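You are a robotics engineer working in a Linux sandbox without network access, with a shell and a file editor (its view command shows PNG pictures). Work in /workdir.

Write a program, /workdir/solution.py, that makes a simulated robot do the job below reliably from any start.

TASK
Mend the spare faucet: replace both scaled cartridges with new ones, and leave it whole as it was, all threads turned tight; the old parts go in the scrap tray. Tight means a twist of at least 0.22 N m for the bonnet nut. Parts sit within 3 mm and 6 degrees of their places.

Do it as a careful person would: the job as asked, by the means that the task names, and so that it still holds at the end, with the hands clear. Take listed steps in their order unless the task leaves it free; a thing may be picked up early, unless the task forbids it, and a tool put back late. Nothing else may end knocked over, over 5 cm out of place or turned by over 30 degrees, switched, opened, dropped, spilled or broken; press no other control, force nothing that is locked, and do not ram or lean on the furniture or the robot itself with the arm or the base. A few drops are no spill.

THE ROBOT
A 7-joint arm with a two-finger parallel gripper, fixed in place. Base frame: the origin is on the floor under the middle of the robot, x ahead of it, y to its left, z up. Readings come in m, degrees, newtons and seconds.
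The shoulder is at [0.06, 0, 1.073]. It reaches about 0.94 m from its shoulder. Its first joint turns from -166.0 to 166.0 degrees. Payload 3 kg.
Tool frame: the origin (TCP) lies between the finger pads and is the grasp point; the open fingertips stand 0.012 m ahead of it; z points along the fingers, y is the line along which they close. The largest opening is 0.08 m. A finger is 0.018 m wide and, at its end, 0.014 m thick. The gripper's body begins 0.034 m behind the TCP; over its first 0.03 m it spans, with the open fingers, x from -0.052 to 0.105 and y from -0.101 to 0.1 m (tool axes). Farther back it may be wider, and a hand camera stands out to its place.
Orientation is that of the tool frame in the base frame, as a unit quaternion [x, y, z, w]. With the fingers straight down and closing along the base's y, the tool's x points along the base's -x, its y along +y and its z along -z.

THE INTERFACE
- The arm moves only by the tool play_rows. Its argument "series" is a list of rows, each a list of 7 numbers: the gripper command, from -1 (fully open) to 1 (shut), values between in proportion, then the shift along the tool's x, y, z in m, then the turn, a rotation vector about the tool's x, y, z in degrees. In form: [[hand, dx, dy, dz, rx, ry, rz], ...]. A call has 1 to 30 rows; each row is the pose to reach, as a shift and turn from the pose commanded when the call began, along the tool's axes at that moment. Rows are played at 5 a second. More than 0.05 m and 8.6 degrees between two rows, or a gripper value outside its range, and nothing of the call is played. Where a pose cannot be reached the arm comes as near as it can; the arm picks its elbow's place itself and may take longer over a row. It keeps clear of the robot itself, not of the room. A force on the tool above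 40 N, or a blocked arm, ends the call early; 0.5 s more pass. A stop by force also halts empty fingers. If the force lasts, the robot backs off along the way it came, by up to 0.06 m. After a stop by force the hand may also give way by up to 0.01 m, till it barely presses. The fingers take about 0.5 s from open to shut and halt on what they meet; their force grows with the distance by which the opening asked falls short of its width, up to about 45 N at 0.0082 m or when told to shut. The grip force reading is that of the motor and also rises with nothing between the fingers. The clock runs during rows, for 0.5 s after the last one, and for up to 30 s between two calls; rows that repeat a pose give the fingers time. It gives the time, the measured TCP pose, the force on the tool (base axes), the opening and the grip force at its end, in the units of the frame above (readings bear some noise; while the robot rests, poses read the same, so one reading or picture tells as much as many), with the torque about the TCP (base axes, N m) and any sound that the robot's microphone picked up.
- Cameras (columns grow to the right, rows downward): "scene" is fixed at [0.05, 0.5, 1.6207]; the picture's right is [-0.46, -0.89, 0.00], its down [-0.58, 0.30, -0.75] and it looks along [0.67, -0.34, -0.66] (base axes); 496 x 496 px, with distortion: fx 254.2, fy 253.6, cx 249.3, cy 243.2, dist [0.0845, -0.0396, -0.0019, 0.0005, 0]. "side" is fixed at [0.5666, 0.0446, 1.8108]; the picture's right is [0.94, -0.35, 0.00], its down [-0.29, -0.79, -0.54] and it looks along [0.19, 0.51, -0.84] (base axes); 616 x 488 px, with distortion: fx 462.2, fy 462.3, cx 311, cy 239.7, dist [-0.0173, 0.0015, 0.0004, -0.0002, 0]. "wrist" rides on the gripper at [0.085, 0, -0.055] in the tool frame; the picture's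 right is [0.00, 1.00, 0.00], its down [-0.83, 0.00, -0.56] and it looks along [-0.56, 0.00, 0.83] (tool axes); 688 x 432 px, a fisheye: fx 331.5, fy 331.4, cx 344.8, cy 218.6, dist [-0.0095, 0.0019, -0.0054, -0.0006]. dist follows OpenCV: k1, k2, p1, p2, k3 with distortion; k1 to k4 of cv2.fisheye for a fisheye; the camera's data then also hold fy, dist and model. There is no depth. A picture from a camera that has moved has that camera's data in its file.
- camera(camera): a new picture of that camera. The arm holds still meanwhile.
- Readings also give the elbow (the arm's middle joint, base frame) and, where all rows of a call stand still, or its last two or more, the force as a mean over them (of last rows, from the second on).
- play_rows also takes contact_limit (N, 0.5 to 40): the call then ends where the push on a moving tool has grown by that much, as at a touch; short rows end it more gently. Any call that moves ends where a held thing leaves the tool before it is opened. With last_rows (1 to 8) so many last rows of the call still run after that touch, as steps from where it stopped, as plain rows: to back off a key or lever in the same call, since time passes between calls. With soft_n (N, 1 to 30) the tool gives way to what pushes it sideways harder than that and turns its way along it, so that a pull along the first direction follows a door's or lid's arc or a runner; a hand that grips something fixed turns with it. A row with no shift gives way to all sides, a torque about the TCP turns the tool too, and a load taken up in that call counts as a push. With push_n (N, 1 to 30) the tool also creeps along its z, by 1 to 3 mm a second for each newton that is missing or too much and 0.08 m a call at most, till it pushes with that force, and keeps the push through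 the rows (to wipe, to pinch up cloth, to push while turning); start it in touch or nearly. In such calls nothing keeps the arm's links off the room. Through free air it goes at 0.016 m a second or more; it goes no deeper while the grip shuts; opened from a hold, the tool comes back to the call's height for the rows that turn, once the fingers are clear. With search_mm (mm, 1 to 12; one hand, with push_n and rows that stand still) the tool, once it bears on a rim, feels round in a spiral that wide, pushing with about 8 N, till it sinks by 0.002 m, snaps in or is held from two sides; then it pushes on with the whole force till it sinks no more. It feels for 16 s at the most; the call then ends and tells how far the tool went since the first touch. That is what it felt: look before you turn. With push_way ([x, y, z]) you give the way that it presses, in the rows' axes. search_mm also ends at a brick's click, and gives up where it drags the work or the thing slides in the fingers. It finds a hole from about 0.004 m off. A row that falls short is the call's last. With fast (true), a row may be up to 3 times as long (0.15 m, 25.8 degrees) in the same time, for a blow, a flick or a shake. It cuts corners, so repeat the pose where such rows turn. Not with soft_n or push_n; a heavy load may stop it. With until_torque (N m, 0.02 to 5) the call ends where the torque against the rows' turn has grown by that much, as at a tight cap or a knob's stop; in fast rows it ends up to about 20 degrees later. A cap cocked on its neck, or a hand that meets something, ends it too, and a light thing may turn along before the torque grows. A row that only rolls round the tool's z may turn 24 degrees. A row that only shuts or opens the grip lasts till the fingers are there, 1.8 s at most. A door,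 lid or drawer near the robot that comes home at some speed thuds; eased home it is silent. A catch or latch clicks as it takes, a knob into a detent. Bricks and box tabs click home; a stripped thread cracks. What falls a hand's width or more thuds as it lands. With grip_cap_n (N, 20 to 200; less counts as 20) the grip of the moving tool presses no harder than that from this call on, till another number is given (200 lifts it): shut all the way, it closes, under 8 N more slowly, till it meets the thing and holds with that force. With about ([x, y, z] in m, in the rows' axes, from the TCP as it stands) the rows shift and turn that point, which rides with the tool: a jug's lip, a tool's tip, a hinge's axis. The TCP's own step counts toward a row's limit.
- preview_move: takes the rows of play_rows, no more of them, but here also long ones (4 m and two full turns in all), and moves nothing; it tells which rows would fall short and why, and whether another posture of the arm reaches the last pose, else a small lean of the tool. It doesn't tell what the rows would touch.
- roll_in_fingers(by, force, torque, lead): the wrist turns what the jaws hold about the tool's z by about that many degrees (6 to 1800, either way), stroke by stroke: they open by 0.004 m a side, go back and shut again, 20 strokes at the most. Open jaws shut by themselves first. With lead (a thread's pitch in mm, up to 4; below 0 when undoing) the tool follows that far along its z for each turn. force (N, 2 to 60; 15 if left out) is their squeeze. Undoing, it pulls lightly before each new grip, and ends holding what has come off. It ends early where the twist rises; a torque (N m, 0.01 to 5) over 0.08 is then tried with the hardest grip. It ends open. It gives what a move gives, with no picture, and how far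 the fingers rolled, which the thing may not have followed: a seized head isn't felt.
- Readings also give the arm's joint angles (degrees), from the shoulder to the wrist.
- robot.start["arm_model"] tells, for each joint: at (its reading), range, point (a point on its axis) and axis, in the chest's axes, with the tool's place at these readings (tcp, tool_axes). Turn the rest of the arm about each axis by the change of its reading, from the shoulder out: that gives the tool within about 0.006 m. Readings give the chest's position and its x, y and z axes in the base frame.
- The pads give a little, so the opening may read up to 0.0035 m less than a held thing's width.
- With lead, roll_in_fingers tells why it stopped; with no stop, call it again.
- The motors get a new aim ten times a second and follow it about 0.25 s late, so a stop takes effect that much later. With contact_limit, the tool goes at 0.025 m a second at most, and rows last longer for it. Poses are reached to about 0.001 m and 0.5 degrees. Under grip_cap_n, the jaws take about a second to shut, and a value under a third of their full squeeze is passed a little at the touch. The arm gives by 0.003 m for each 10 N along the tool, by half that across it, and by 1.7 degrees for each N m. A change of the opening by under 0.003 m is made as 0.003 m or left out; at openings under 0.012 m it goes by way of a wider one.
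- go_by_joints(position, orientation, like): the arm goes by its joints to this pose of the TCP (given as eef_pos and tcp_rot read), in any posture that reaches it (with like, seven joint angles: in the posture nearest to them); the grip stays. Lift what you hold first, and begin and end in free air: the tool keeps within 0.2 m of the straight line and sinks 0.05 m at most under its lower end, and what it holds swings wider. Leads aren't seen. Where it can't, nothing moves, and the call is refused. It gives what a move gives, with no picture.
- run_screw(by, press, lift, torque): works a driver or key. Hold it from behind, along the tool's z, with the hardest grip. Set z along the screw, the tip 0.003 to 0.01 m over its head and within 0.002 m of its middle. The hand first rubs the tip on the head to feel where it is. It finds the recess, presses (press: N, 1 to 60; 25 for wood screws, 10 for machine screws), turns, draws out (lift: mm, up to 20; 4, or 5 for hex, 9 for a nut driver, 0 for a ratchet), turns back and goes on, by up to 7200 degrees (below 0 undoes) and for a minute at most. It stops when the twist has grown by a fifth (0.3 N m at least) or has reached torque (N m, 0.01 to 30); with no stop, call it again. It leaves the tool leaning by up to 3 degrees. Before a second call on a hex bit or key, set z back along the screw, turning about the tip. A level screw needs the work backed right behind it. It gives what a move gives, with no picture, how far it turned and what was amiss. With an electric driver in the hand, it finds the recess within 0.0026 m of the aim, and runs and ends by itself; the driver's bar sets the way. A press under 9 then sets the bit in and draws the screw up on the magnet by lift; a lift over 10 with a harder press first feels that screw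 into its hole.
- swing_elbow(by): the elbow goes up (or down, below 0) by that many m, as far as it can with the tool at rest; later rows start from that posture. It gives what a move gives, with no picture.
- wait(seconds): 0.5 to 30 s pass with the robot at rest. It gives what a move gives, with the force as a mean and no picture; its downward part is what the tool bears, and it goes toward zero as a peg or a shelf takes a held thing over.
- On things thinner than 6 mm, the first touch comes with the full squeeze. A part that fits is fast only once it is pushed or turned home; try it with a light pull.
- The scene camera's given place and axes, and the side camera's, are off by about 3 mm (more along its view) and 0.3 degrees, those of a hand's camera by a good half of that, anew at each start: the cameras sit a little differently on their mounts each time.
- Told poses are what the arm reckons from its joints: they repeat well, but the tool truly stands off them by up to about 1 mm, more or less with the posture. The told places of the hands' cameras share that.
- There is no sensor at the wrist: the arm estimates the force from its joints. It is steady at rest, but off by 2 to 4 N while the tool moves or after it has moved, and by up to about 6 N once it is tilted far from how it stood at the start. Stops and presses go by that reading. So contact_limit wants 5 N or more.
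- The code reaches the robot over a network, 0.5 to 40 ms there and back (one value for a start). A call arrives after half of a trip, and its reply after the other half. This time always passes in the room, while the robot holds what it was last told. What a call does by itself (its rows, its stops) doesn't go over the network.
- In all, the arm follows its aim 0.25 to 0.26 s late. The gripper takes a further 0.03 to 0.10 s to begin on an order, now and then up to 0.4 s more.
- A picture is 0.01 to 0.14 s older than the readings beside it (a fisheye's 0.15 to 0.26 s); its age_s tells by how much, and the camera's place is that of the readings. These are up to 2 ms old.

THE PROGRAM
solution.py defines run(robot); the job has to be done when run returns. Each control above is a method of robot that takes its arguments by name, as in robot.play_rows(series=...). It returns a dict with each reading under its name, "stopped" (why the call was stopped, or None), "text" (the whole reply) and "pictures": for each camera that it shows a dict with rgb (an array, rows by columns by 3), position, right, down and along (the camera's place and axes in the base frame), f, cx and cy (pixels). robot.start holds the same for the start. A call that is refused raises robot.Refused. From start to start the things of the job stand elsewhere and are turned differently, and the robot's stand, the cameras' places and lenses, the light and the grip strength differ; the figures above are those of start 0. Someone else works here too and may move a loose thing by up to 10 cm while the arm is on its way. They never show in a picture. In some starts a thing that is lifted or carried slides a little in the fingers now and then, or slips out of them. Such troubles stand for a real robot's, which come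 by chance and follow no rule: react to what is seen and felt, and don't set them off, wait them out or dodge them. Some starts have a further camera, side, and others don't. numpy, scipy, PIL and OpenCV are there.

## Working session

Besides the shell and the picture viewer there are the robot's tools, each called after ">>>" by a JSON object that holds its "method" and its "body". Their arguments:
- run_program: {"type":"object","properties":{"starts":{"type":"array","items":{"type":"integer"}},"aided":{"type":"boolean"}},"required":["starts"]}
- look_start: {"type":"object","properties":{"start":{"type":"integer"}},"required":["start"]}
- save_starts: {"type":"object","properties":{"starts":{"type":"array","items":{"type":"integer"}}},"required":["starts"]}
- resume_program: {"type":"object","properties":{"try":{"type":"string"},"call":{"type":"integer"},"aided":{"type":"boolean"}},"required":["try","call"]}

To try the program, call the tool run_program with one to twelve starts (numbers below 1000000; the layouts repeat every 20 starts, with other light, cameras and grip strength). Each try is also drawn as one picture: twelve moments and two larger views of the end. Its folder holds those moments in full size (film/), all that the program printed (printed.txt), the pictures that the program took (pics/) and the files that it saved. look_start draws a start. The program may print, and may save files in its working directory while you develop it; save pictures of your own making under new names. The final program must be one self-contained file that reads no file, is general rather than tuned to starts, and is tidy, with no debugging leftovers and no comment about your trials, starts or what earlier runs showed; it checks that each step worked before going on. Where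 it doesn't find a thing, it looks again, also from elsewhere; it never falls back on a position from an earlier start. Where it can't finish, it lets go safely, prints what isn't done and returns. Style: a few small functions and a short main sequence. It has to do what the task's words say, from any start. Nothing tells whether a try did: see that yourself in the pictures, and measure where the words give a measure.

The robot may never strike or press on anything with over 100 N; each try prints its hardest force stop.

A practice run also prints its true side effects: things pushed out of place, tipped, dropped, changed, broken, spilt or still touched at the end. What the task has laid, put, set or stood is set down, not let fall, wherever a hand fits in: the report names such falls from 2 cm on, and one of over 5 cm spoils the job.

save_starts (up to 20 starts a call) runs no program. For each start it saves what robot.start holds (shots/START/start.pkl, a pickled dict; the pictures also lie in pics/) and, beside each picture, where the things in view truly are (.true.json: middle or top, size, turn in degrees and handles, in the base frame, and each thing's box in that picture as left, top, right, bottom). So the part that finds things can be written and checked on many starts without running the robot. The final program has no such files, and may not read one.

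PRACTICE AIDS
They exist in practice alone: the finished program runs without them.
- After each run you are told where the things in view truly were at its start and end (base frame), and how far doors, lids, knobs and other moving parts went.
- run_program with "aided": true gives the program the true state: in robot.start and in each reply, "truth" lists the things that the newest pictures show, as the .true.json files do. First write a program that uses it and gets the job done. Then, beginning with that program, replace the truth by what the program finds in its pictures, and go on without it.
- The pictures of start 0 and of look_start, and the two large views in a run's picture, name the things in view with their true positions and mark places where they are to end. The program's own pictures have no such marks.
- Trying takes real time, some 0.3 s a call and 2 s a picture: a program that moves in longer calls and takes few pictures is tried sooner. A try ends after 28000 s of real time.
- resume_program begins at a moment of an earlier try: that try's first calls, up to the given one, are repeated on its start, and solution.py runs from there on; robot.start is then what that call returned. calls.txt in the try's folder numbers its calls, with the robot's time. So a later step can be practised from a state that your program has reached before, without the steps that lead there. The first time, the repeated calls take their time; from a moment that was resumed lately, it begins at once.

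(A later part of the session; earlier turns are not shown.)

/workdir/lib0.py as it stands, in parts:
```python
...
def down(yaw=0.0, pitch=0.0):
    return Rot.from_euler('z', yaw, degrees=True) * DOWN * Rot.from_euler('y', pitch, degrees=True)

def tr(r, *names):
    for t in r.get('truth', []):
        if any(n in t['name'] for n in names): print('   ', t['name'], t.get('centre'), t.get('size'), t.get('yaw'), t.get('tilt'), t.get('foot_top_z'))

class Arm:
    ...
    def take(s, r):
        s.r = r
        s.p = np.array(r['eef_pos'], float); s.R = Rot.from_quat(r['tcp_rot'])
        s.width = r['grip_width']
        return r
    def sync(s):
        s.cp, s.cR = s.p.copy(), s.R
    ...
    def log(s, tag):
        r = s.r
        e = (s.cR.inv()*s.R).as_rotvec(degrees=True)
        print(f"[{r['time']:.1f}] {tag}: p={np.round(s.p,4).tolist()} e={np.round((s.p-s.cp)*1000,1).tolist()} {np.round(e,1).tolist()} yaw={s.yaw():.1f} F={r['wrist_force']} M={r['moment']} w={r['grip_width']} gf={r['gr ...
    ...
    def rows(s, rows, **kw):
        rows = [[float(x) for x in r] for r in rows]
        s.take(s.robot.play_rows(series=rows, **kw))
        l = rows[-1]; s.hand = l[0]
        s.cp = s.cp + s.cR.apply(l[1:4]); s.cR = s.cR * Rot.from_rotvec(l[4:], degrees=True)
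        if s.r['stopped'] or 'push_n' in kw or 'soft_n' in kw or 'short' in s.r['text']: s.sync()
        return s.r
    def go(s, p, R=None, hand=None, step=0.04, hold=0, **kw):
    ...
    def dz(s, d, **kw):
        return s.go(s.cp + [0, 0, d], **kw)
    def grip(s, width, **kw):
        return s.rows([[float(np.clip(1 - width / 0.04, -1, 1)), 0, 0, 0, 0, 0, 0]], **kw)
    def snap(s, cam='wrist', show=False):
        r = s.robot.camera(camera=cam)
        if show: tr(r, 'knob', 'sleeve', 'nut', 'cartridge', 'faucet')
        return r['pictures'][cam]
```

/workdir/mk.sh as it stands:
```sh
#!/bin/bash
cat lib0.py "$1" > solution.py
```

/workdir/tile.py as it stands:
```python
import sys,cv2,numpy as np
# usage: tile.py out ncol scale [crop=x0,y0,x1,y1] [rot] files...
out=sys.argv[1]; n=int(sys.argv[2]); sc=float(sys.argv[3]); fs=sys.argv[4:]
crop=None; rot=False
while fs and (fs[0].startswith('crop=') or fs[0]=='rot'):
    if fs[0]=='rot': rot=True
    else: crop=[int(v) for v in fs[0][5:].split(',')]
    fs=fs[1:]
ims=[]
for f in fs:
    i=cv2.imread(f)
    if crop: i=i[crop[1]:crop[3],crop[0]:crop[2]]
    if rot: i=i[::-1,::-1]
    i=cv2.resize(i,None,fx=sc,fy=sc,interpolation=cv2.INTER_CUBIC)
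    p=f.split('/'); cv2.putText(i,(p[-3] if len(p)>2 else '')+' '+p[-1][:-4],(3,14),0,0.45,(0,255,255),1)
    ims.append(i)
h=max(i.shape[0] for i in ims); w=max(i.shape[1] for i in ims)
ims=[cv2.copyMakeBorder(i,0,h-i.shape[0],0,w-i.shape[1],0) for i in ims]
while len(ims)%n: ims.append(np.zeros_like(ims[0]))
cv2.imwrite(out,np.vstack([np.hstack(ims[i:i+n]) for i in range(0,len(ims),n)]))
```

```bash
cd /workdir; grep -v '^    ' runs/005_start18/printed.txt | cut -c1-400;  ls runs/005_start18/pics/*.png; python3 tile.py v/a.png 2 1.4 rot $(ls runs/005_start18/pics/*_wrist.png | tail -n 10)
```

```text
[29.3] a: p=[0.5997, 0.2399, 1.0502] e=[-0.3, -0.1, 0.2] [-0.0, 0.2, 0.1] yaw=-0.1 F=[-0.2, -0.9, -0.6] M=[0.12, -0.06, -0.1] w=0.0439 gf=39.6 
[30.7] a: p=[0.5995, 0.24, 0.8981] e=[-0.5, 0.0, 3.1] [-0.2, 1.1, 0.0] yaw=-0.0 F=[-1.1, -1.4, 7.9] M=[0.1, 0.65, 0.08] w=0.0439 gf=39.3 
[31.6] touch: p=[0.5986, 0.2399, 0.8981] e=[0.0, 0.0, 0.0] [0.0, 0.0, 0.0] yaw=0.1 F=[-0.8, -0.6, 4.8] M=[0.03, 0.34, 0.03] w=0.0439 gf=38.5 stopped in row 1: the force on the tool changed by as much as was asked; the commanded pose now lies on the row's line, as far along as the tool got
[33.0] open: p=[0.5986, 0.2399, 0.8983] e=[0.0, 0.0, 0.2] [-0.0, 0.2, 0.0] yaw=0.1 F=[0.3, 0.2, 1.4] M=[-0.04, -0.04, -0.06] w=0.0601 gf=0.0 
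[42.9] at sleeve: p=[0.5027, 0.2684, 0.9398] e=[-0.3, 1.4, -3.2] [1.1, 0.3, 0.3] yaw=89.7 F=[0.3, -0.6, 3.6] M=[0.06, 0.03, 0.03] w=0.068 gf=0.0 
[44.5] grip: p=[0.5027, 0.268, 0.9398] e=[-0.3, 1.0, -3.2] [1.2, 0.2, 0.3] yaw=89.7 F=[0.2, -0.5, 4.0] M=[0.09, 0.08, 0.08] w=0.0475 gf=38.8 
[45.3] up: p=[0.5026, 0.2677, 0.9402] e=[-0.4, 0.7, -4.8] [1.2, 0.2, 0.3] yaw=89.7 F=[0.5, -0.5, 0.3] M=[0.03, 0.1, 0.08] w=0.0475 gf=38.4 
[46.0] up: p=[0.5028, 0.268, 0.9433] e=[-0.2, 1.0, -3.7] [1.3, 0.2, 0.3] yaw=89.7 F=[0.9, -0.1, 0.0] M=[0.0, 0.07, -0.1] w=0.0475 gf=38.7 
[46.7] up: p=[0.5026, 0.268, 0.9452] e=[-0.4, 1.0, -3.8] [1.3, 0.2, 0.3] yaw=89.7 F=[1.1, -0.4, -0.7] M=[0.11, 0.01, -0.1] w=0.0475 gf=38.9 
[47.4] up: p=[0.5027, 0.2679, 0.947] e=[-0.3, 0.9, -4.0] [1.3, 0.2, 0.3] yaw=89.7 F=[1.0, -0.3, -0.7] M=[0.04, 0.11, -0.05] w=0.0475 gf=39.6 
[48.2] up: p=[0.5026, 0.268, 0.9491] e=[-0.4, 1.0, -3.9] [1.3, 0.2, 0.3] yaw=89.7 F=[0.8, -0.1, -0.2] M=[0.0, 0.03, -0.22] w=0.0475 gf=39.1 
[48.9] up: p=[0.5028, 0.268, 0.9511] e=[-0.2, 1.0, -3.9] [1.3, 0.2, 0.3] yaw=89.7 F=[0.7, -0.2, -0.4] M=[-0.06, -0.04, -0.07] w=0.0475 gf=39.8 
[52.2] up: p=[0.5015, 0.2683, 1.0211] e=[-1.5, 1.3, -3.9] [1.3, 0.2, 0.2] yaw=89.8 F=[-0.1, -0.5, 1.1] M=[0.16, -0.04, -0.09] w=0.0465 gf=39.1 
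[53.1] a: p=[0.5737, 0.3165, 1.0254] e=[0.0, 0.0, 0.0] [0.0, 0.0, 0.0] yaw=90.0 F=[-1.1, -0.7, -0.1] M=[0.02, -0.22, -0.07] w=0.0 gf=30.9 stopped in row 3: the held thing left the tool; the commanded pose is now the measured one
[54.4] a: p=[0.5944, 0.3266, 0.9362] e=[0.0, 0.0, 0.0] [0.0, 0.0, 0.0] yaw=89.9 F=[-0.8, -1.4, 0.5] M=[0.21, -0.18, 0.02] w=0.0 gf=30.9 stops so far: 1, the hardest at 219 N | stopped in row 3: the force on the tool passed its limit at 219 N (the readings are from after the stop); the commanded pose is now the measured one
[55.5] touch: p=[0.5955, 0.3266, 0.9348] e=[0.0, 0.0, 0.0] [0.0, 0.0, 0.0] yaw=90.0 F=[0.9, -1.3, 0.1] M=[0.17, 0.13, 0.06] w=0.0 gf=30.0 stops so far: 1, the hardest at 219 N | stopped in row 1: the force on the tool changed by as much as was asked; the commanded pose now lies on the row's line, as far along as the tool got
[56.6] open: p=[0.595, 0.3269, 0.9355] e=[-0.5, 0.3, 0.7] [0.2, 0.1, 0.0] yaw=90.0 F=[2.5, -2.5, 1.2] M=[0.25, 0.24, 0.05] w=0.0647 gf=0.1 stops so far: 1, the hardest at 219 N
runs/005_start18/pics/034_side.png
runs/005_start18/pics/040_wrist.png
runs/005_start18/pics/042_wrist.png
runs/005_start18/pics/045_wrist.png
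runs/005_start18/pics/047_wrist.png
runs/005_start18/pics/050_wrist.png
runs/005_start18/pics/060_wrist.png
runs/005_start18/pics/066_wrist.png
runs/005_start18/pics/068_wrist.png
runs/005_start18/pics/070_wrist.png
runs/005_start18/pics/073_wrist.png
```

View /workdir/v/a.png

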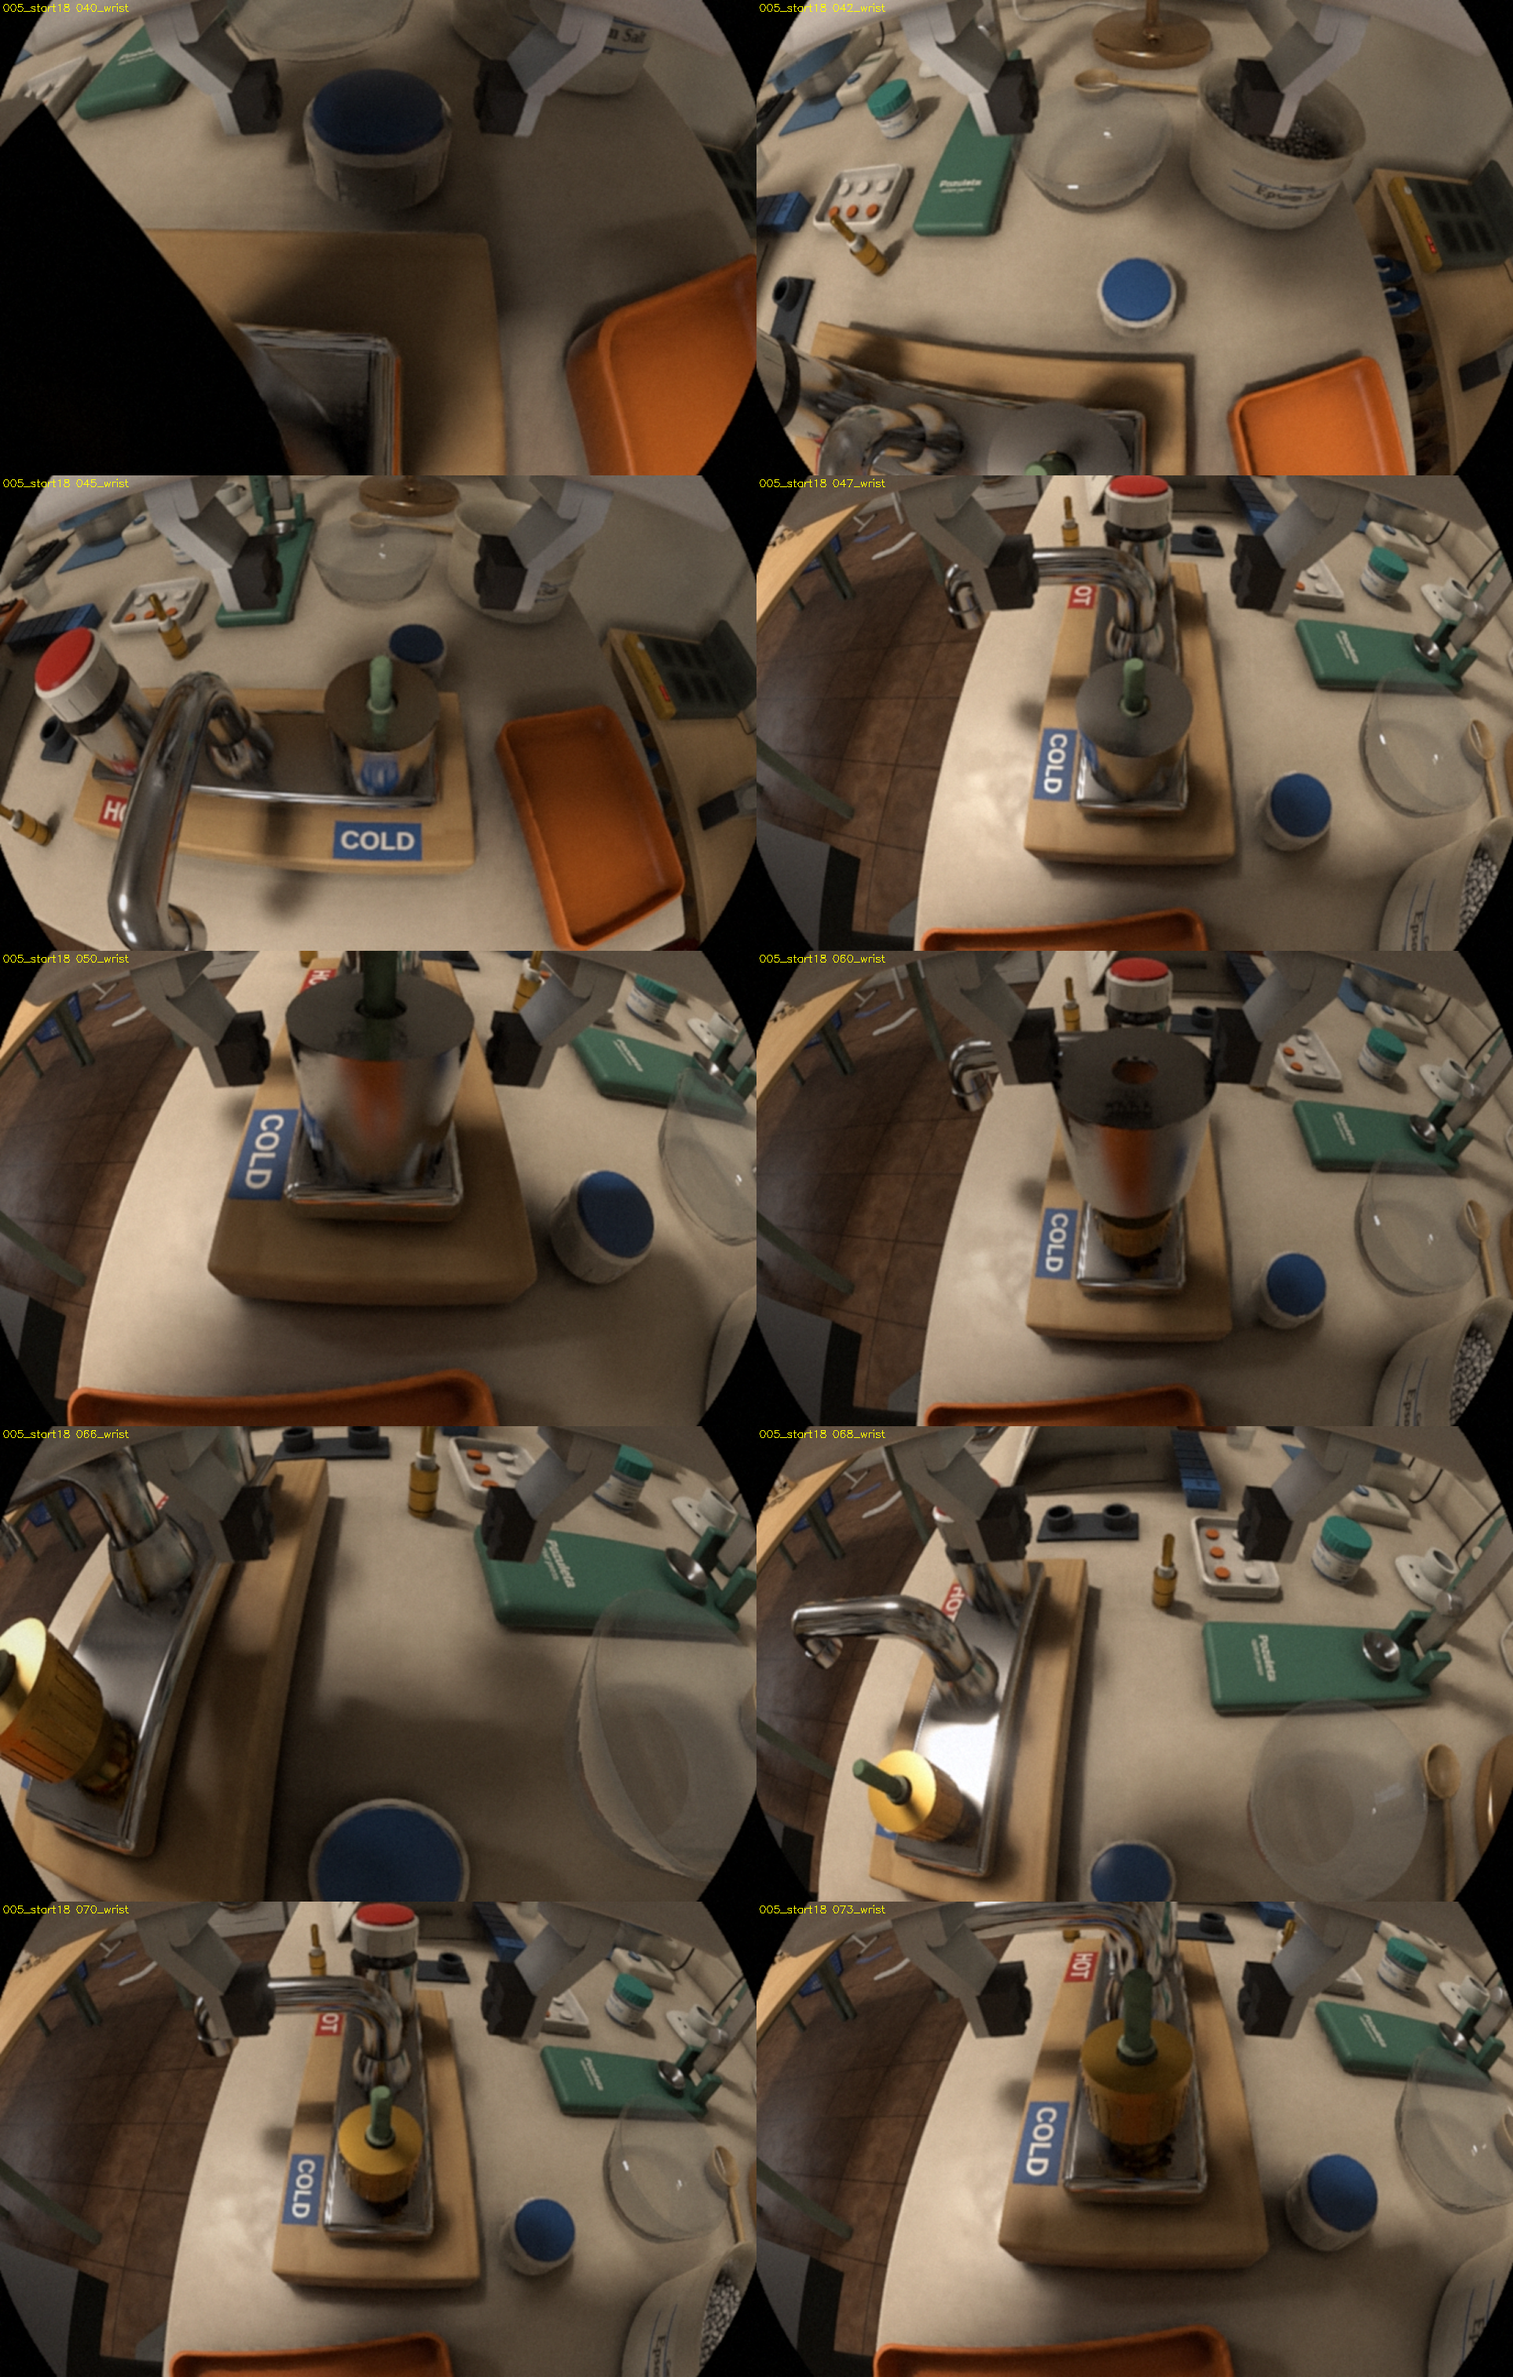

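```bash
cd /workdir; cat runs/005_start18/calls.txt | tail -34 | tr '\n' ';'; cat > e5.py <<'EOF'

def run(robot):
    a = Arm(robot)
    a.log('s'); a.snap(show=True)
    for i in range(7):
        a.dz(0.01); a.log('up'); 
        r = robot.camera(camera='wrist'); tr(r, 'sleeve')
    for i in range(3):
        a.take(robot.wait(seconds=2)); a.log('wait');  r = robot.camera(camera='wrist'); tr(r, 'sleeve')
    a.go([0.60, 0.17, 1.03]); a.log('a');  r = robot.camera(camera='wrist'); tr(r, 'sleeve')
    a.go([0.503, 0.267, 1.03]); a.log('a');  r = robot.camera(camera='wrist'); tr(r, 'sleeve')
EOF
./mk.sh e5.py
```

```text
29 27.0 s camera;30 29.3 s play_rows;31 30.7 s play_rows;32 31.6 s play_rows;33 33.0 s play_rows;34 33.0 s camera;35 35.1 s play_rows;36 35.1 s camera;37 36.3 s play_rows;38 36.3 s camera;39 39.2 s play_rows;40 39.2 s camera;41 42.9 s play_rows;42 42.9 s camera;43 44.5 s play_rows;44 45.3 s play_rows;45 46.0 s play_rows;46 46.7 s play_rows;47 47.4 s play_rows;48 48.2 s play_rows;49 48.9 s play_rows;50 52.2 s play_rows;51 52.2 s camera;52 53.1 s play_rows;53 54.4 s play_rows;54 55.5 s play_rows;55 56.6 s play_rows;56 56.6 s camera;57 57.8 s play_rows;58 57.8 s camera;59 59.1 s play_rows;60 59.1 s camera;61 60.0 s play_rows;62 60.0 s camera;
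```

>>> {"method": "resume_program", "body": {"try": "005_start18", "call": 49, "aided": true}}

```text
start 18: the program ran to its end; ended at 65 s after 25 calls; force stops 0; side effects: fc sleeve cold is still touched; picture: runs/006_start18/film.png
truly, at the start (base frame, m): spare faucet middle [0.475, 0.342, 0.919], turned -91.0 degrees; brass cartridge middle [0.44, 0.527, 0.894], turned 126.0 degrees; trim sleeve middle [0.506, 0.417, 0.928], turned -91.0 degrees; brass cartridge middle [0.623, 0.443, 0.894], turned -165.0 degrees; trim sleeve middle [0.503, 0.267, 0.928], turned -91.0 degrees; hot knob middle [0.506, 0.417, 0.968], turned -91.0 degrees; cold knob middle [0.503, 0.267, 0.968], turned -91.0 degrees; scrap tray top [0.47, 0.13, 0.864], turned -80.0 degrees
truly, at the end (base frame, m): spare faucet middle [0.475, 0.342, 0.919], turned -91.0 degrees; brass cartridge middle [0.44, 0.527, 0.894], turned 126.0 degrees; brass cartridge middle [0.623, 0.443, 0.894], turned -165.0 degrees; trim sleeve middle [0.502, 0.266, 1.019], turned -91.0 degrees; hot knob middle [0.506, 0.417, 0.968], turned -91.0 degrees; bonnet nut middle [0.503, 0.267, 0.931], turned -91.0 degrees; cold knob middle [0.598, 0.24, 0.877], turned -91.0 degrees; scaled cartridge middle [0.503, 0.267, 0.94], turned -91.0 degrees; scrap tray top [0.47, 0.13, 0.864], turned -80.0 degrees; scrap tray middle [0.47, 0.13, 0.872], turned -80.0 degrees; glass blending bowl middle [0.712, 0.272, 0.885], turned -90.0 degrees; salt crock middle [0.718, 0.135, 0.898], turned -90.0 degrees; vitamin tablet middle [0.676, 0.474, 0.867], turned -90.0 degrees; tablet press middle [0.75, 0.38, 0.886], turned -90.0 degrees; cartridge holder middle [0.555, 0.545, 0.871],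 turned -90.0 degrees; calcium tablet middle [0.704, 0.474, 0.867], turned -90.0 degrees
truly, parts that move: top right bench drawer slides from 0 (shut) to 359 (open) mm: 0 at the start, 0 to 0 on the way, 0 at the end; tablet press lever turns from 0 (shut) to 95 (open) degrees: 95 at the start, 95 to 95 on the way, 95 at the end
 0.048, 0.044] -91.0 0 [0.957, 1.001]
[52.7] up: p=[0.5025, 0.2681, 1.0006] e=[-0.4, 0.2, -0.2] [-0.1, 0.1, -0.0] yaw=89.7 F=[0.1, -0.8, 0.5] M=[0.21, -0.04, -0.04] w=0.0479 gf=39.4 
    trim sleeve [0.506, 0.417, 0.928] [0.048, 0.048, 0.044] -91.0 0 [0.906, 0.95]
    trim sleeve [0.502, 0.266, 0.989] [0.048, 0.048, 0.044] -91.0 0 [0.967, 1.011]
[53.5] up: p=[0.5025, 0.2681, 1.0108] e=[-0.4, 0.2, 0.0] [0.0, 0.0, 0.0] yaw=89.7 F=[-0.2, -0.2, -0.3] M=[0.07, 0.03, -0.07] w=0.0479 gf=38.7 
    trim sleeve [0.506, 0.417, 0.928] [0.048, 0.048, 0.044] -91.0 0 [0.906, 0.95]
    trim sleeve [0.503, 0.266, 0.999] [0.048, 0.048, 0.044] -91.0 0 [0.977, 1.021]
[54.2] up: p=[0.5028, 0.2679, 1.0209] e=[-0.1, 0.0, 0.1] [0.0, 0.0, 0.0] yaw=89.7 F=[0.0, 0.4, -0.7] M=[-0.05, 0.02, -0.1] w=0.0479 gf=39.6 
    trim sleeve [0.506, 0.417, 0.928] [0.048, 0.048, 0.044] -91.0 0 [0.906, 0.95]
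    trim sleeve [0.503, 0.266, 1.009] [0.048, 0.048, 0.044] -91.0 0 [0.987, 1.031]
[56.8] wait: p=[0.5028, 0.2679, 1.0208] e=[-0.1, 0.0, 0.0] [0.0, 0.0, 0.0] yaw=89.7 F=[-0.1, 0.3, -0.4] M=[-0.05, -0.02, -0.14] w=0.0479 gf=38.6 
    trim sleeve [0.506, 0.417, 0.928] [0.048, 0.048, 0.044] -91.0 0 [0.906, 0.95]
    trim sleeve [0.503, 0.266, 1.009] [0.048, 0.048, 0.044] -91.0 0 [0.987, 1.031]
[59.3] wait: p=[0.5028, 0.2679, 1.0208] e=[-0.1, 0.0, 0.0] [0.0, 0.0, 0.0] yaw=89.7 F=[0.1, 0.3, -0.3] M=[-0.04, 0.02, -0.12] w=0.0479 gf=38.9 
    trim sleeve [0.506, 0.417, 0.928] [0.048, 0.048, 0.044] -91.0 0 [0.906, 0.95]
    trim sleeve [0.503, 0.266, 1.009] [0.048, 0.048, 0.044] -91.0 0 [0.987, 1.031]
[61.9] wait: p=[0.5028, 0.268, 1.0208] e=[-0.1, 0.1, 0.0] [0.0, 0.0, 0.0] yaw=89.7 F=[0.0, 0.3, -0.4] M=[-0.05, 0.01, -0.12] w=0.0479 gf=39.2 
    trim sleeve [0.506, 0.417, 0.928] [0.048, 0.048, 0.044] -91.0 0 [0.906, 0.95]
    trim sleeve [0.503, 0.266, 1.009] [0.048, 0.048, 0.044] -91.0 0 [0.987, 1.031]
[63.2] a: p=[0.6002, 0.1702, 1.0309] e=[0.2, 0.2, 0.9] [0.0, 0.0, 0.0] yaw=89.7 F=[-0.2, -0.8, -0.1] M=[0.14, 0.0, 0.04] w=0.0479 gf=39.3 
    trim sleeve [0.506, 0.417, 0.928] [0.048, 0.048, 0.044] -91.0 0 [0.906, 0.95]
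    trim sleeve [0.6, 0.168, 1.019] [0.048, 0.048, 0.044] -91.0 0 [0.997, 1.041]
[64.6] a: p=[0.5023, 0.2681, 1.0306] e=[-0.7, 1.1, 0.6] [-0.3, 0.2, -0.0] yaw=89.7 F=[0.3, -0.3, 1.0] M=[0.09, -0.04, -0.13] w=0.0479 gf=38.8 
    trim sleeve [0.506, 0.417, 0.928] [0.048, 0.048, 0.044] -91.0 0 [0.906, 0.95]
    trim sleeve [0.502, 0.266, 1.019] [0.048, 0.048, 0.044] -91.0 0 [0.997, 1.041]
```

```bash
cd /workdir; grep -v '0.506, 0.417' runs/006_start18/printed.txt | cut -c1-200 | head -20; cat > e5.py <<'EOF'

def run(robot):
    a = Arm(robot)
    a.log('s');
    a.dz(0.07, contact_limit=15); a.log('up'); 
    r = robot.camera(camera='wrist'); tr(r, 'sleeve')
    for i in range(4):
        a.take(robot.wait(seconds=0.5)); a.log('wait');  r = robot.camera(camera='wrist'); tr(r, 'sleeve')
EOF
./mk.sh e5.py
```

```text
[48.9] s: p=[0.5029, 0.2679, 0.9508] e=[0.0, 0.0, 0.0] [0.0, 0.0, 0.0] yaw=89.7 F=[0.7, -0.2, -0.4] M=[-0.06, -0.04, -0.07] w=0.0475 gf=38.7 
    spare faucet [0.475, 0.342, 0.919] [0.25, 0.169, 0.118] -91.0 0 [0.86, 0.978]
    brass cartridge [0.44, 0.527, 0.894] [0.018, 0.018, 0.068] 126.0 0 [0.86, 0.928]
    brass cartridge [0.623, 0.443, 0.894] [0.018, 0.018, 0.068] -165.0 0 [0.86, 0.928]
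    trim sleeve [0.503, 0.266, 0.939] [0.048, 0.048, 0.044] -91.0 0 [0.917, 0.961]
    cold knob [0.598, 0.24, 0.877] [0.044, 0.044, 0.034] -91.0 0 [0.86, 0.894]
    scaled cartridge [0.503, 0.267, 0.94] [0.018, 0.018, 0.068] -91.0 0 [0.906, 0.974]
    cartridge holder [0.555, 0.545, 0.871] [0.044, 0.1, 0.022] -90.0 0 [0.86, 0.882]
[49.7] up: p=[0.5025, 0.2677, 0.9605] e=[-0.4, -0.2, -0.3] [0.0, -0.0, -0.2] yaw=89.8 F=[1.1, -0.6, -0.1] M=[0.14, 0.07, -0.06] w=0.0475 gf=39.3 
    trim sleeve [0.503, 0.266, 0.949] [0.048, 0.048, 0.044] -91.0 0 [0.927, 0.971]
[50.5] up: p=[0.5025, 0.2677, 0.9705] e=[-0.4, -0.2, -0.3] [0.0, 0.0, 0.0] yaw=89.7 F=[0.0, -0.7, 0.7] M=[0.03, -0.11, -0.01] w=0.0479 gf=39.0 
    trim sleeve [0.503, 0.266, 0.959] [0.048, 0.048, 0.044] -91.0 0 [0.937, 0.981]
[51.2] up: p=[0.5024, 0.2676, 0.9815] e=[-0.5, -0.3, 0.7] [0.0, 0.0, 0.0] yaw=89.7 F=[0.0, -1.5, 1.5] M=[0.16, 0.03, -0.1] w=0.0479 gf=38.8 
    trim sleeve [0.503, 0.266, 0.97] [0.048, 0.048, 0.044] -91.0 0 [0.948, 0.992]
[52.0] up: p=[0.5026, 0.2676, 0.9904] e=[-0.3, -0.3, -0.4] [-0.1, 0.1, -0.0] yaw=89.7 F=[-0.3, -0.5, 1.0] M=[0.08, -0.06, 0.05] w=0.0479 gf=38.7 
    trim sleeve [0.502, 0.265, 0.979] [0.048, 0.048, 0.044] -91.0 0 [0.957, 1.001]
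[52.7] up: p=[0.5025, 0.2681, 1.0006] e=[-0.4, 0.2, -0.2] [-0.1, 0.1, -0.0] yaw=89.7 F=[0.1, -0.8, 0.5] M=[0.21, -0.04, -0.04] w=0.0479 gf=39.4 
    trim sleeve [0.502, 0.266, 0.989] [0.048, 0.048, 0.044] -91.0 0 [0.967, 1.011]
[53.5] up: p=[0.5025, 0.2681, 1.0108] e=[-0.4, 0.2, 0.0] [0.0, 0.0, 0.0] yaw=89.7 F=[-0.2, -0.2, -0.3] M=[0.07, 0.03, -0.07] w=0.0479 gf=38.7 
    trim sleeve [0.503, 0.266, 0.999] [0.048, 0.048, 0.044] -91.0 0 [0.977, 1.021]
```

>>> {"method": "resume_program", "body": {"try": "005_start18", "call": 49, "aided": true}}

```text
start 18: the program ran to its end; ended at 56 s after 10 calls; force stops 0; side effects: fc sleeve cold is still touched; picture: runs/007_start18/film.png
truly, at the start (base frame, m): spare faucet middle [0.475, 0.342, 0.919], turned -91.0 degrees; brass cartridge middle [0.44, 0.527, 0.894], turned 126.0 degrees; trim sleeve middle [0.506, 0.417, 0.928], turned -91.0 degrees; brass cartridge middle [0.623, 0.443, 0.894], turned -165.0 degrees; trim sleeve middle [0.503, 0.267, 0.928], turned -91.0 degrees; hot knob middle [0.506, 0.417, 0.968], turned -91.0 degrees; cold knob middle [0.503, 0.267, 0.968], turned -91.0 degrees; scrap tray top [0.47, 0.13, 0.864], turned -80.0 degrees
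truly, at the end (base frame, m): spare faucet middle [0.475, 0.342, 0.919], turned -91.0 degrees; brass cartridge middle [0.44, 0.527, 0.894], turned 126.0 degrees; trim sleeve middle [0.506, 0.417, 0.928], turned -91.0 degrees; brass cartridge middle [0.623, 0.443, 0.894], turned -165.0 degrees; trim sleeve middle [0.503, 0.266, 1.01], turned -91.0 degrees; hot knob middle [0.506, 0.417, 0.968], turned -91.0 degrees; bonnet nut middle [0.503, 0.267, 0.931], turned -91.0 degrees; cold knob middle [0.598, 0.24, 0.877], turned -91.0 degrees; scaled cartridge middle [0.503, 0.267, 0.94], turned -91.0 degrees; scrap tray top [0.47, 0.13, 0.864], turned -80.0 degrees; scrap tray middle [0.47, 0.13, 0.872], turned -80.0 degrees; glass blending bowl middle [0.712, 0.272, 0.885], turned -90.0 degrees; salt crock middle [0.718, 0.135, 0.898], turned -90.0 degrees; vitamin tablet middle [0.676, 0.474, 0.867], turned -90.0 degrees; tablet press middle [0.75, 0.38, 0.886], turned -90.0 degrees; cartridge holder middle [0.555, 0.545, 0.871], turned -90.0 degrees
truly, parts that move: top right bench drawer slides from 0 (shut) to 359 (open) mm: 0 at the start, 0 to 0 on the way, 0 at the end
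[48.9] s: p=[0.5029, 0.2679, 0.9508] e=[0.0, 0.0, 0.0] [0.0, 0.0, 0.0] yaw=89.7 F=[0.7, -0.2, -0.4] M=[-0.06, -0.04, -0.07] w=0.0475 gf=38.7 
[52.2] up: p=[0.5028, 0.268, 1.0218] e=[-0.1, 0.1, 1.0] [0.0, 0.0, 0.0] yaw=89.7 F=[-0.1, -0.7, 1.0] M=[0.11, 0.0, -0.08] w=0.0479 gf=39.2 
    trim sleeve [0.506, 0.417, 0.928] [0.048, 0.048, 0.044] -91.0 0 [0.906, 0.95]
    trim sleeve [0.503, 0.266, 1.01] [0.048, 0.048, 0.044] -91.0 0 [0.988, 1.032]
[53.3] wait: p=[0.5028, 0.268, 1.0214] e=[-0.1, 0.1, 0.6] [0.0, 0.0, 0.0] yaw=89.7 F=[-0.1, -0.7, 1.0] M=[0.12, 0.01, -0.09] w=0.0479 gf=39.3 
    trim sleeve [0.506, 0.417, 0.928] [0.048, 0.048, 0.044] -91.0 0 [0.906, 0.95]
    trim sleeve [0.503, 0.266, 1.01] [0.048, 0.048, 0.044] -91.0 0 [0.988, 1.032]
[54.4] wait: p=[0.5028, 0.268, 1.0214] e=[-0.1, 0.1, 0.6] [0.0, 0.0, 0.0] yaw=89.7 F=[0.1, -0.7, 1.0] M=[0.13, 0.03, -0.06] w=0.0479 gf=39.1 
    trim sleeve [0.506, 0.417, 0.928] [0.048, 0.048, 0.044] -91.0 0 [0.906, 0.95]
    trim sleeve [0.503, 0.266, 1.01] [0.048, 0.048, 0.044] -91.0 0 [0.988, 1.032]
[55.4] wait: p=[0.5028, 0.268, 1.0214] e=[-0.1, 0.1, 0.6] [0.0, 0.0, 0.0] yaw=89.7 F=[0.0, -0.6, 0.9] M=[0.12, 0.01, -0.08] w=0.0479 gf=38.9 
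    trim sleeve [0.506, 0.417, 0.928] [0.048, 0.048, 0.044] -91.0 0 [0.906, 0.95]
    trim sleeve [0.503, 0.266, 1.01] [0.048, 0.048, 0.044] -91.0 0 [0.988, 1.032]
[56.5] wait: p=[0.5028, 0.268, 1.0214] e=[-0.1, 0.1, 0.6] [0.0, 0.0, 0.0] yaw=89.7 F=[-0.1, -0.6, 1.0] M=[0.11, 0.01, -0.11] w=0.0479 gf=39.2 
    trim sleeve [0.506, 0.417, 0.928] [0.048, 0.048, 0.044] -91.0 0 [0.906, 0.95]
    trim sleeve [0.503, 0.266, 1.01] [0.048, 0.048, 0.044] -91.0 0 [0.988, 1.032]
```

```bash
cd /workdir; ls; ls runs; cat > e6.py <<'EOF'

def settle(a, p, R, n=3):
    for i in range(n):
        a.sync(); a.go(p, R)
        if np.linalg.norm(a.p - p) < 0.0004: break
    a.sync()

def run(robot):
    a = Arm(robot)
    a.dz(0.07); a.log('up')
    a.go([0.41, 0.255, 1.03], down(90)); a.log('a')
    a.go([0.58, 0.12, 1.03], down(90)); a.log('a')
    a.go([0.60, 0.12, 0.93], down(90)); a.log('a')
    a.go([0.60, 0.12, 0.885], contact_limit=6); a.log('touch')
    a.grip(0.065); a.log('open'); a.snap(show=True)
    a.dz(0.12); a.log('up'); a.snap()
    settle(a, np.array([0.503, 0.267, 1.0]), down(90)); a.log('over')
    a.go([0.503, 0.267, 0.943], hand=-0.4, contact_limit=8); a.log('at nut'); a.snap(show=True)
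    a.grip(0); a.log('grip')
    for i in range(4):
        a.rows([[1,0,0,0,0,0,-4]]); a.log('turn'); tr(robot.camera(camera='wrist'), 'nut')
    a.rows([[1,0,0,0,0,0,-8]]); a.log('turn'); tr(robot.camera(camera='wrist'), 'nut')
    a.grip(0.046); a.log('open')
    a.rows([[a.hand,0,0,0,0,0,24]]); a.log('back')
EOF
./mk.sh e6.py
```

```text
e1.py
e2.py
e3.py
e4.py
e5.py
lib0.py
mk.sh
pics
runs
shots
solution.py
start0
tile.py
v
002_start0
003_start18
004_start18
005_start18
006_start18
007_start18
```

>>> {"method": "resume_program", "body": {"try": "005_start18", "call": 49, "aided": true}}

```text
start 18: the program ran to its end; ended at 71 s after 27 calls; force stops 0; side effects: none; picture: runs/008_start18/film.png
truly, at the start (base frame, m): spare faucet middle [0.475, 0.342, 0.919], turned -91.0 degrees; brass cartridge middle [0.44, 0.527, 0.894], turned 126.0 degrees; trim sleeve middle [0.506, 0.417, 0.928], turned -91.0 degrees; brass cartridge middle [0.623, 0.443, 0.894], turned -165.0 degrees; trim sleeve middle [0.503, 0.267, 0.928], turned -91.0 degrees; hot knob middle [0.506, 0.417, 0.968], turned -91.0 degrees; cold knob middle [0.503, 0.267, 0.968], turned -91.0 degrees; scrap tray top [0.47, 0.13, 0.864], turned -80.0 degrees
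truly, at the end (base frame, m): spare faucet middle [0.475, 0.342, 0.919], turned -91.0 degrees; brass cartridge middle [0.44, 0.527, 0.894], turned 126.0 degrees; trim sleeve middle [0.506, 0.417, 0.928], turned -91.0 degrees; trim sleeve middle [0.593, 0.12, 0.882], turned -90.0 degrees; hot knob middle [0.506, 0.417, 0.968], turned -91.0 degrees; bonnet nut middle [0.503, 0.267, 0.931], turned -67.0 degrees; cold knob middle [0.598, 0.24, 0.877], turned -91.0 degrees; scaled cartridge middle [0.503, 0.267, 0.94], turned -91.0 degrees; scrap tray top [0.47, 0.13, 0.864], turned -80.0 degrees; scrap tray middle [0.47, 0.13, 0.872], turned -80.0 degrees; glass blending bowl middle [0.712, 0.272, 0.885], turned -90.0 degrees; top right bench drawer middle [0.566, 0.346, 0.714], slid to 0.0 (shut 0.0, open 0.359); salt crock middle [0.72, 0.135, 0.898], turned -90.0 degrees; vitamin tablet middle [0.676, 0.474, 0.867], turned -90.0 degrees; tablet press middle [0.75, 0.38, 0.886], turned -90.0 degrees; cartridge holder middle [0.555, 0.545, 0.871], turned -90.0 degrees
truly, parts that move: top right bench drawer slides from 0 (shut) to 359 (open) mm: 0 at the start, 0 to 0 on the way, 0 at the end; mirror dimmer turns from 0 (shut) to 120 (open) degrees: 0 at the start, 0 to 0 on the way, 0 at the end; tablet press lever turns from 0 (shut) to 95 (open) degrees: 95 at the start, 95 to 95 on the way, 95 at the end; makeup mirror head turns from 0 (shut) to 35 (open) degrees: -0 at the start, -0 to -0 on the way, -0 at the end
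0.09] w=0.065 gf=0.1 
[64.0] at nut: p=[0.5028, 0.2668, 0.9427] e=[-0.2, -0.2, -0.3] [-0.0, 0.2, -0.0] yaw=90.3 F=[1.5, -1.0, 1.6] M=[0.15, 0.16, 0.08] w=0.0561 gf=0.0 
    spare faucet [0.475, 0.342, 0.919] [0.25, 0.169, 0.118] -91.0 0 [0.86, 0.978]
    brass cartridge [0.44, 0.527, 0.894] [0.018, 0.018, 0.068] 126.0 0 [0.86, 0.928]
    trim sleeve [0.506, 0.417, 0.928] [0.048, 0.048, 0.044] -91.0 0 [0.906, 0.95]
    brass cartridge [0.623, 0.443, 0.894] [0.018, 0.018, 0.068] -165.0 0 [0.86, 0.928]
    trim sleeve [0.593, 0.12, 0.882] [0.048, 0.048, 0.044] -90.0 0 [0.86, 0.904]
    hot knob [0.506, 0.417, 0.968] [0.044, 0.044, 0.034] -91.0 0 [0.951, 0.985]
    bonnet nut [0.503, 0.267, 0.931] [0.036, 0.036, 0.027] -91.0 0 [0.918, 0.945]
    cold knob [0.598, 0.24, 0.877] [0.044, 0.044, 0.034] -91.0 0 [0.86, 0.894]
    scaled cartridge [0.503, 0.267, 0.94] [0.018, 0.018, 0.068] -91.0 0 [0.906, 0.974]
[65.5] grip: p=[0.5027, 0.2668, 0.9428] e=[-0.3, -0.2, -0.2] [-0.0, 0.2, -0.0] yaw=90.3 F=[1.4, -0.8, 1.6] M=[0.12, 0.18, 0.12] w=0.0353 gf=38.7 
[66.2] turn: p=[0.5027, 0.2668, 0.9428] e=[-0.3, -0.2, -0.2] [-0.0, 0.2, 0.0] yaw=94.3 F=[0.9, -1.1, 0.6] M=[0.1, 0.13, -0.01] w=0.0353 gf=38.8 
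    bonnet nut [0.503, 0.267, 0.931] [0.036, 0.036, 0.027] -87.0 0 [0.918, 0.945]
[67.0] turn: p=[0.5027, 0.2668, 0.9428] e=[-0.3, -0.2, -0.2] [-0.1, 0.1, 0.0] yaw=98.3 F=[-0.2, -0.5, -0.7] M=[0.14, 0.0, -0.02] w=0.0353 gf=39.4 
    bonnet nut [0.503, 0.267, 0.931] [0.036, 0.036, 0.027] -83.0 0 [0.918, 0.945]
[67.8] turn: p=[0.5026, 0.2668, 0.9428] e=[-0.4, -0.2, -0.2] [-0.1, 0.0, -0.0] yaw=102.3 F=[-0.3, -0.5, 0.4] M=[0.03, 0.01, 0.05] w=0.0353 gf=39.8 
    bonnet nut [0.503, 0.267, 0.931] [0.036, 0.036, 0.027] -79.0 0 [0.918, 0.945]
[68.5] turn: p=[0.5026, 0.2668, 0.9428] e=[-0.4, -0.2, -0.2] [-0.1, 0.0, 0.3] yaw=106.0 F=[0.4, -0.1, 1.1] M=[0.06, 0.04, 0.04] w=0.0353 gf=38.7 
    bonnet nut [0.503, 0.267, 0.931] [0.036, 0.036, 0.027] -76.0 0 [0.918, 0.945]
[69.3] turn: p=[0.5026, 0.2668, 0.9429] e=[-0.4, -0.2, -0.1] [-0.1, -0.0, -0.0] yaw=114.3 F=[0.0, -0.3, 0.9] M=[-0.02, 0.02, 0.05] w=0.0353 gf=39.4 
    bonnet nut [0.503, 0.267, 0.931] [0.036, 0.036, 0.027] -67.0 0 [0.918, 0.945]
[70.2] open: p=[0.5025, 0.2668, 0.9429] e=[-0.5, -0.2, -0.1] [-0.1, -0.0, -0.0] yaw=114.3 F=[-0.2, 0.0, 0.8] M=[-0.01, -0.01, 0.02] w=0.0462 gf=0.2 
[71.0] back: p=[0.5027, 0.2666, 0.9429] e=[-0.3, -0.4, -0.1] [0.1, 0.1, 0.3] yaw=90.0 F=[-0.9, -0.5, 0.5] M=[-0.03, -0.22, 0.09] w=0.0462 gf=0.0
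```

```bash
cd /workdir; grep -v '^    ' runs/008_start18/printed.txt | cut -c1-300 | head -9; tail -1 runs/008_start18/calls.txt; cat > e7.py <<'EOF'

def run(robot):
    a = Arm(robot)
    a.hand = -0.15
    a.dz(0.003); a.log('s')
    for k in range(14):
        a.grip(0); 
        a.rows([[1,0,0,0,0,0,-20*i] for i in (1,2,3)]); a.log('turn'); tr(robot.camera(camera='wrist'), 'nut')
        a.dz(0.002); a.log('pull')
        free = a.r['wrist_force'][2] > -2.5
        a.dz(-0.002)
        a.grip(0.046)
        a.rows([[a.hand,0,0,0,0,0,20*i] for i in (1,2,3)])
EOF
./mk.sh e7.py
```

```text
[49.8] up: p=[0.5032, 0.2676, 1.0211] e=[0.3, -0.3, 0.3] [-0.4, 0.4, -0.0] yaw=89.7 F=[0.1, -0.2, -0.1] M=[0.08, -0.05, -0.07] w=0.0479 gf=39.6 
[51.0] a: p=[0.4098, 0.2549, 1.0305] e=[-0.2, -0.1, 0.5] [-0.2, 0.3, -0.0] yaw=90.0 F=[0.7, -0.6, 1.5] M=[0.05, 0.14, 0.0] w=0.0479 gf=39.3 
[52.7] a: p=[0.5806, 0.1196, 1.031] e=[0.6, -0.4, 1.0] [0.0, 0.3, -0.0] yaw=90.0 F=[0.0, -1.2, 0.7] M=[0.21, -0.02, -0.01] w=0.0479 gf=38.8 
[53.8] a: p=[0.5995, 0.1199, 0.9304] e=[-0.5, -0.1, 0.4] [-0.0, 0.3, -0.0] yaw=90.0 F=[-0.3, -0.6, 0.8] M=[0.08, -0.03, 0.1] w=0.0479 gf=38.9 
[56.0] touch: p=[0.6006, 0.1191, 0.9007] e=[0.0, 0.0, 0.0] [0.0, 0.0, 0.0] yaw=90.0 F=[0.1, -1.3, 0.7] M=[0.15, -0.16, -0.05] w=0.0479 gf=39.1 stopped in row 2: the force on the tool changed by as much as was asked; the commanded pose now lies on the row's line, as far along as the tool got
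[56.7] open: p=[0.6, 0.1197, 0.9009] e=[-0.6, 0.6, 0.2] [-0.2, -0.0, -0.0] yaw=90.0 F=[-1.4, -1.0, 2.6] M=[0.19, -0.34, -0.05] w=0.0647 gf=0.1 
[58.1] up: p=[0.6003, 0.12, 1.0206] e=[-0.3, 0.9, -0.1] [-0.3, -0.0, -0.2] yaw=90.2 F=[-0.8, -1.5, 0.7] M=[0.17, -0.12, -0.06] w=0.065 gf=0.1 
[61.2] over: p=[0.5031, 0.2661, 1.0] e=[0.0, 0.0, 0.0] [0.0, 0.0, 0.0] yaw=90.3 F=[0.1, 0.0, 0.7] M=[0.09, -0.05, 0.09] w=0.065 gf=0.1 
[64.0] at nut: p=[0.5028, 0.2668, 0.9427] e=[-0.2, -0.2, -0.3] [-0.0, 0.2, -0.0] yaw=90.3 F=[1.5, -1.0, 1.6] M=[0.15, 0.16, 0.08] w=0.0561 gf=0.0 
76 71.0 s play_rows
```

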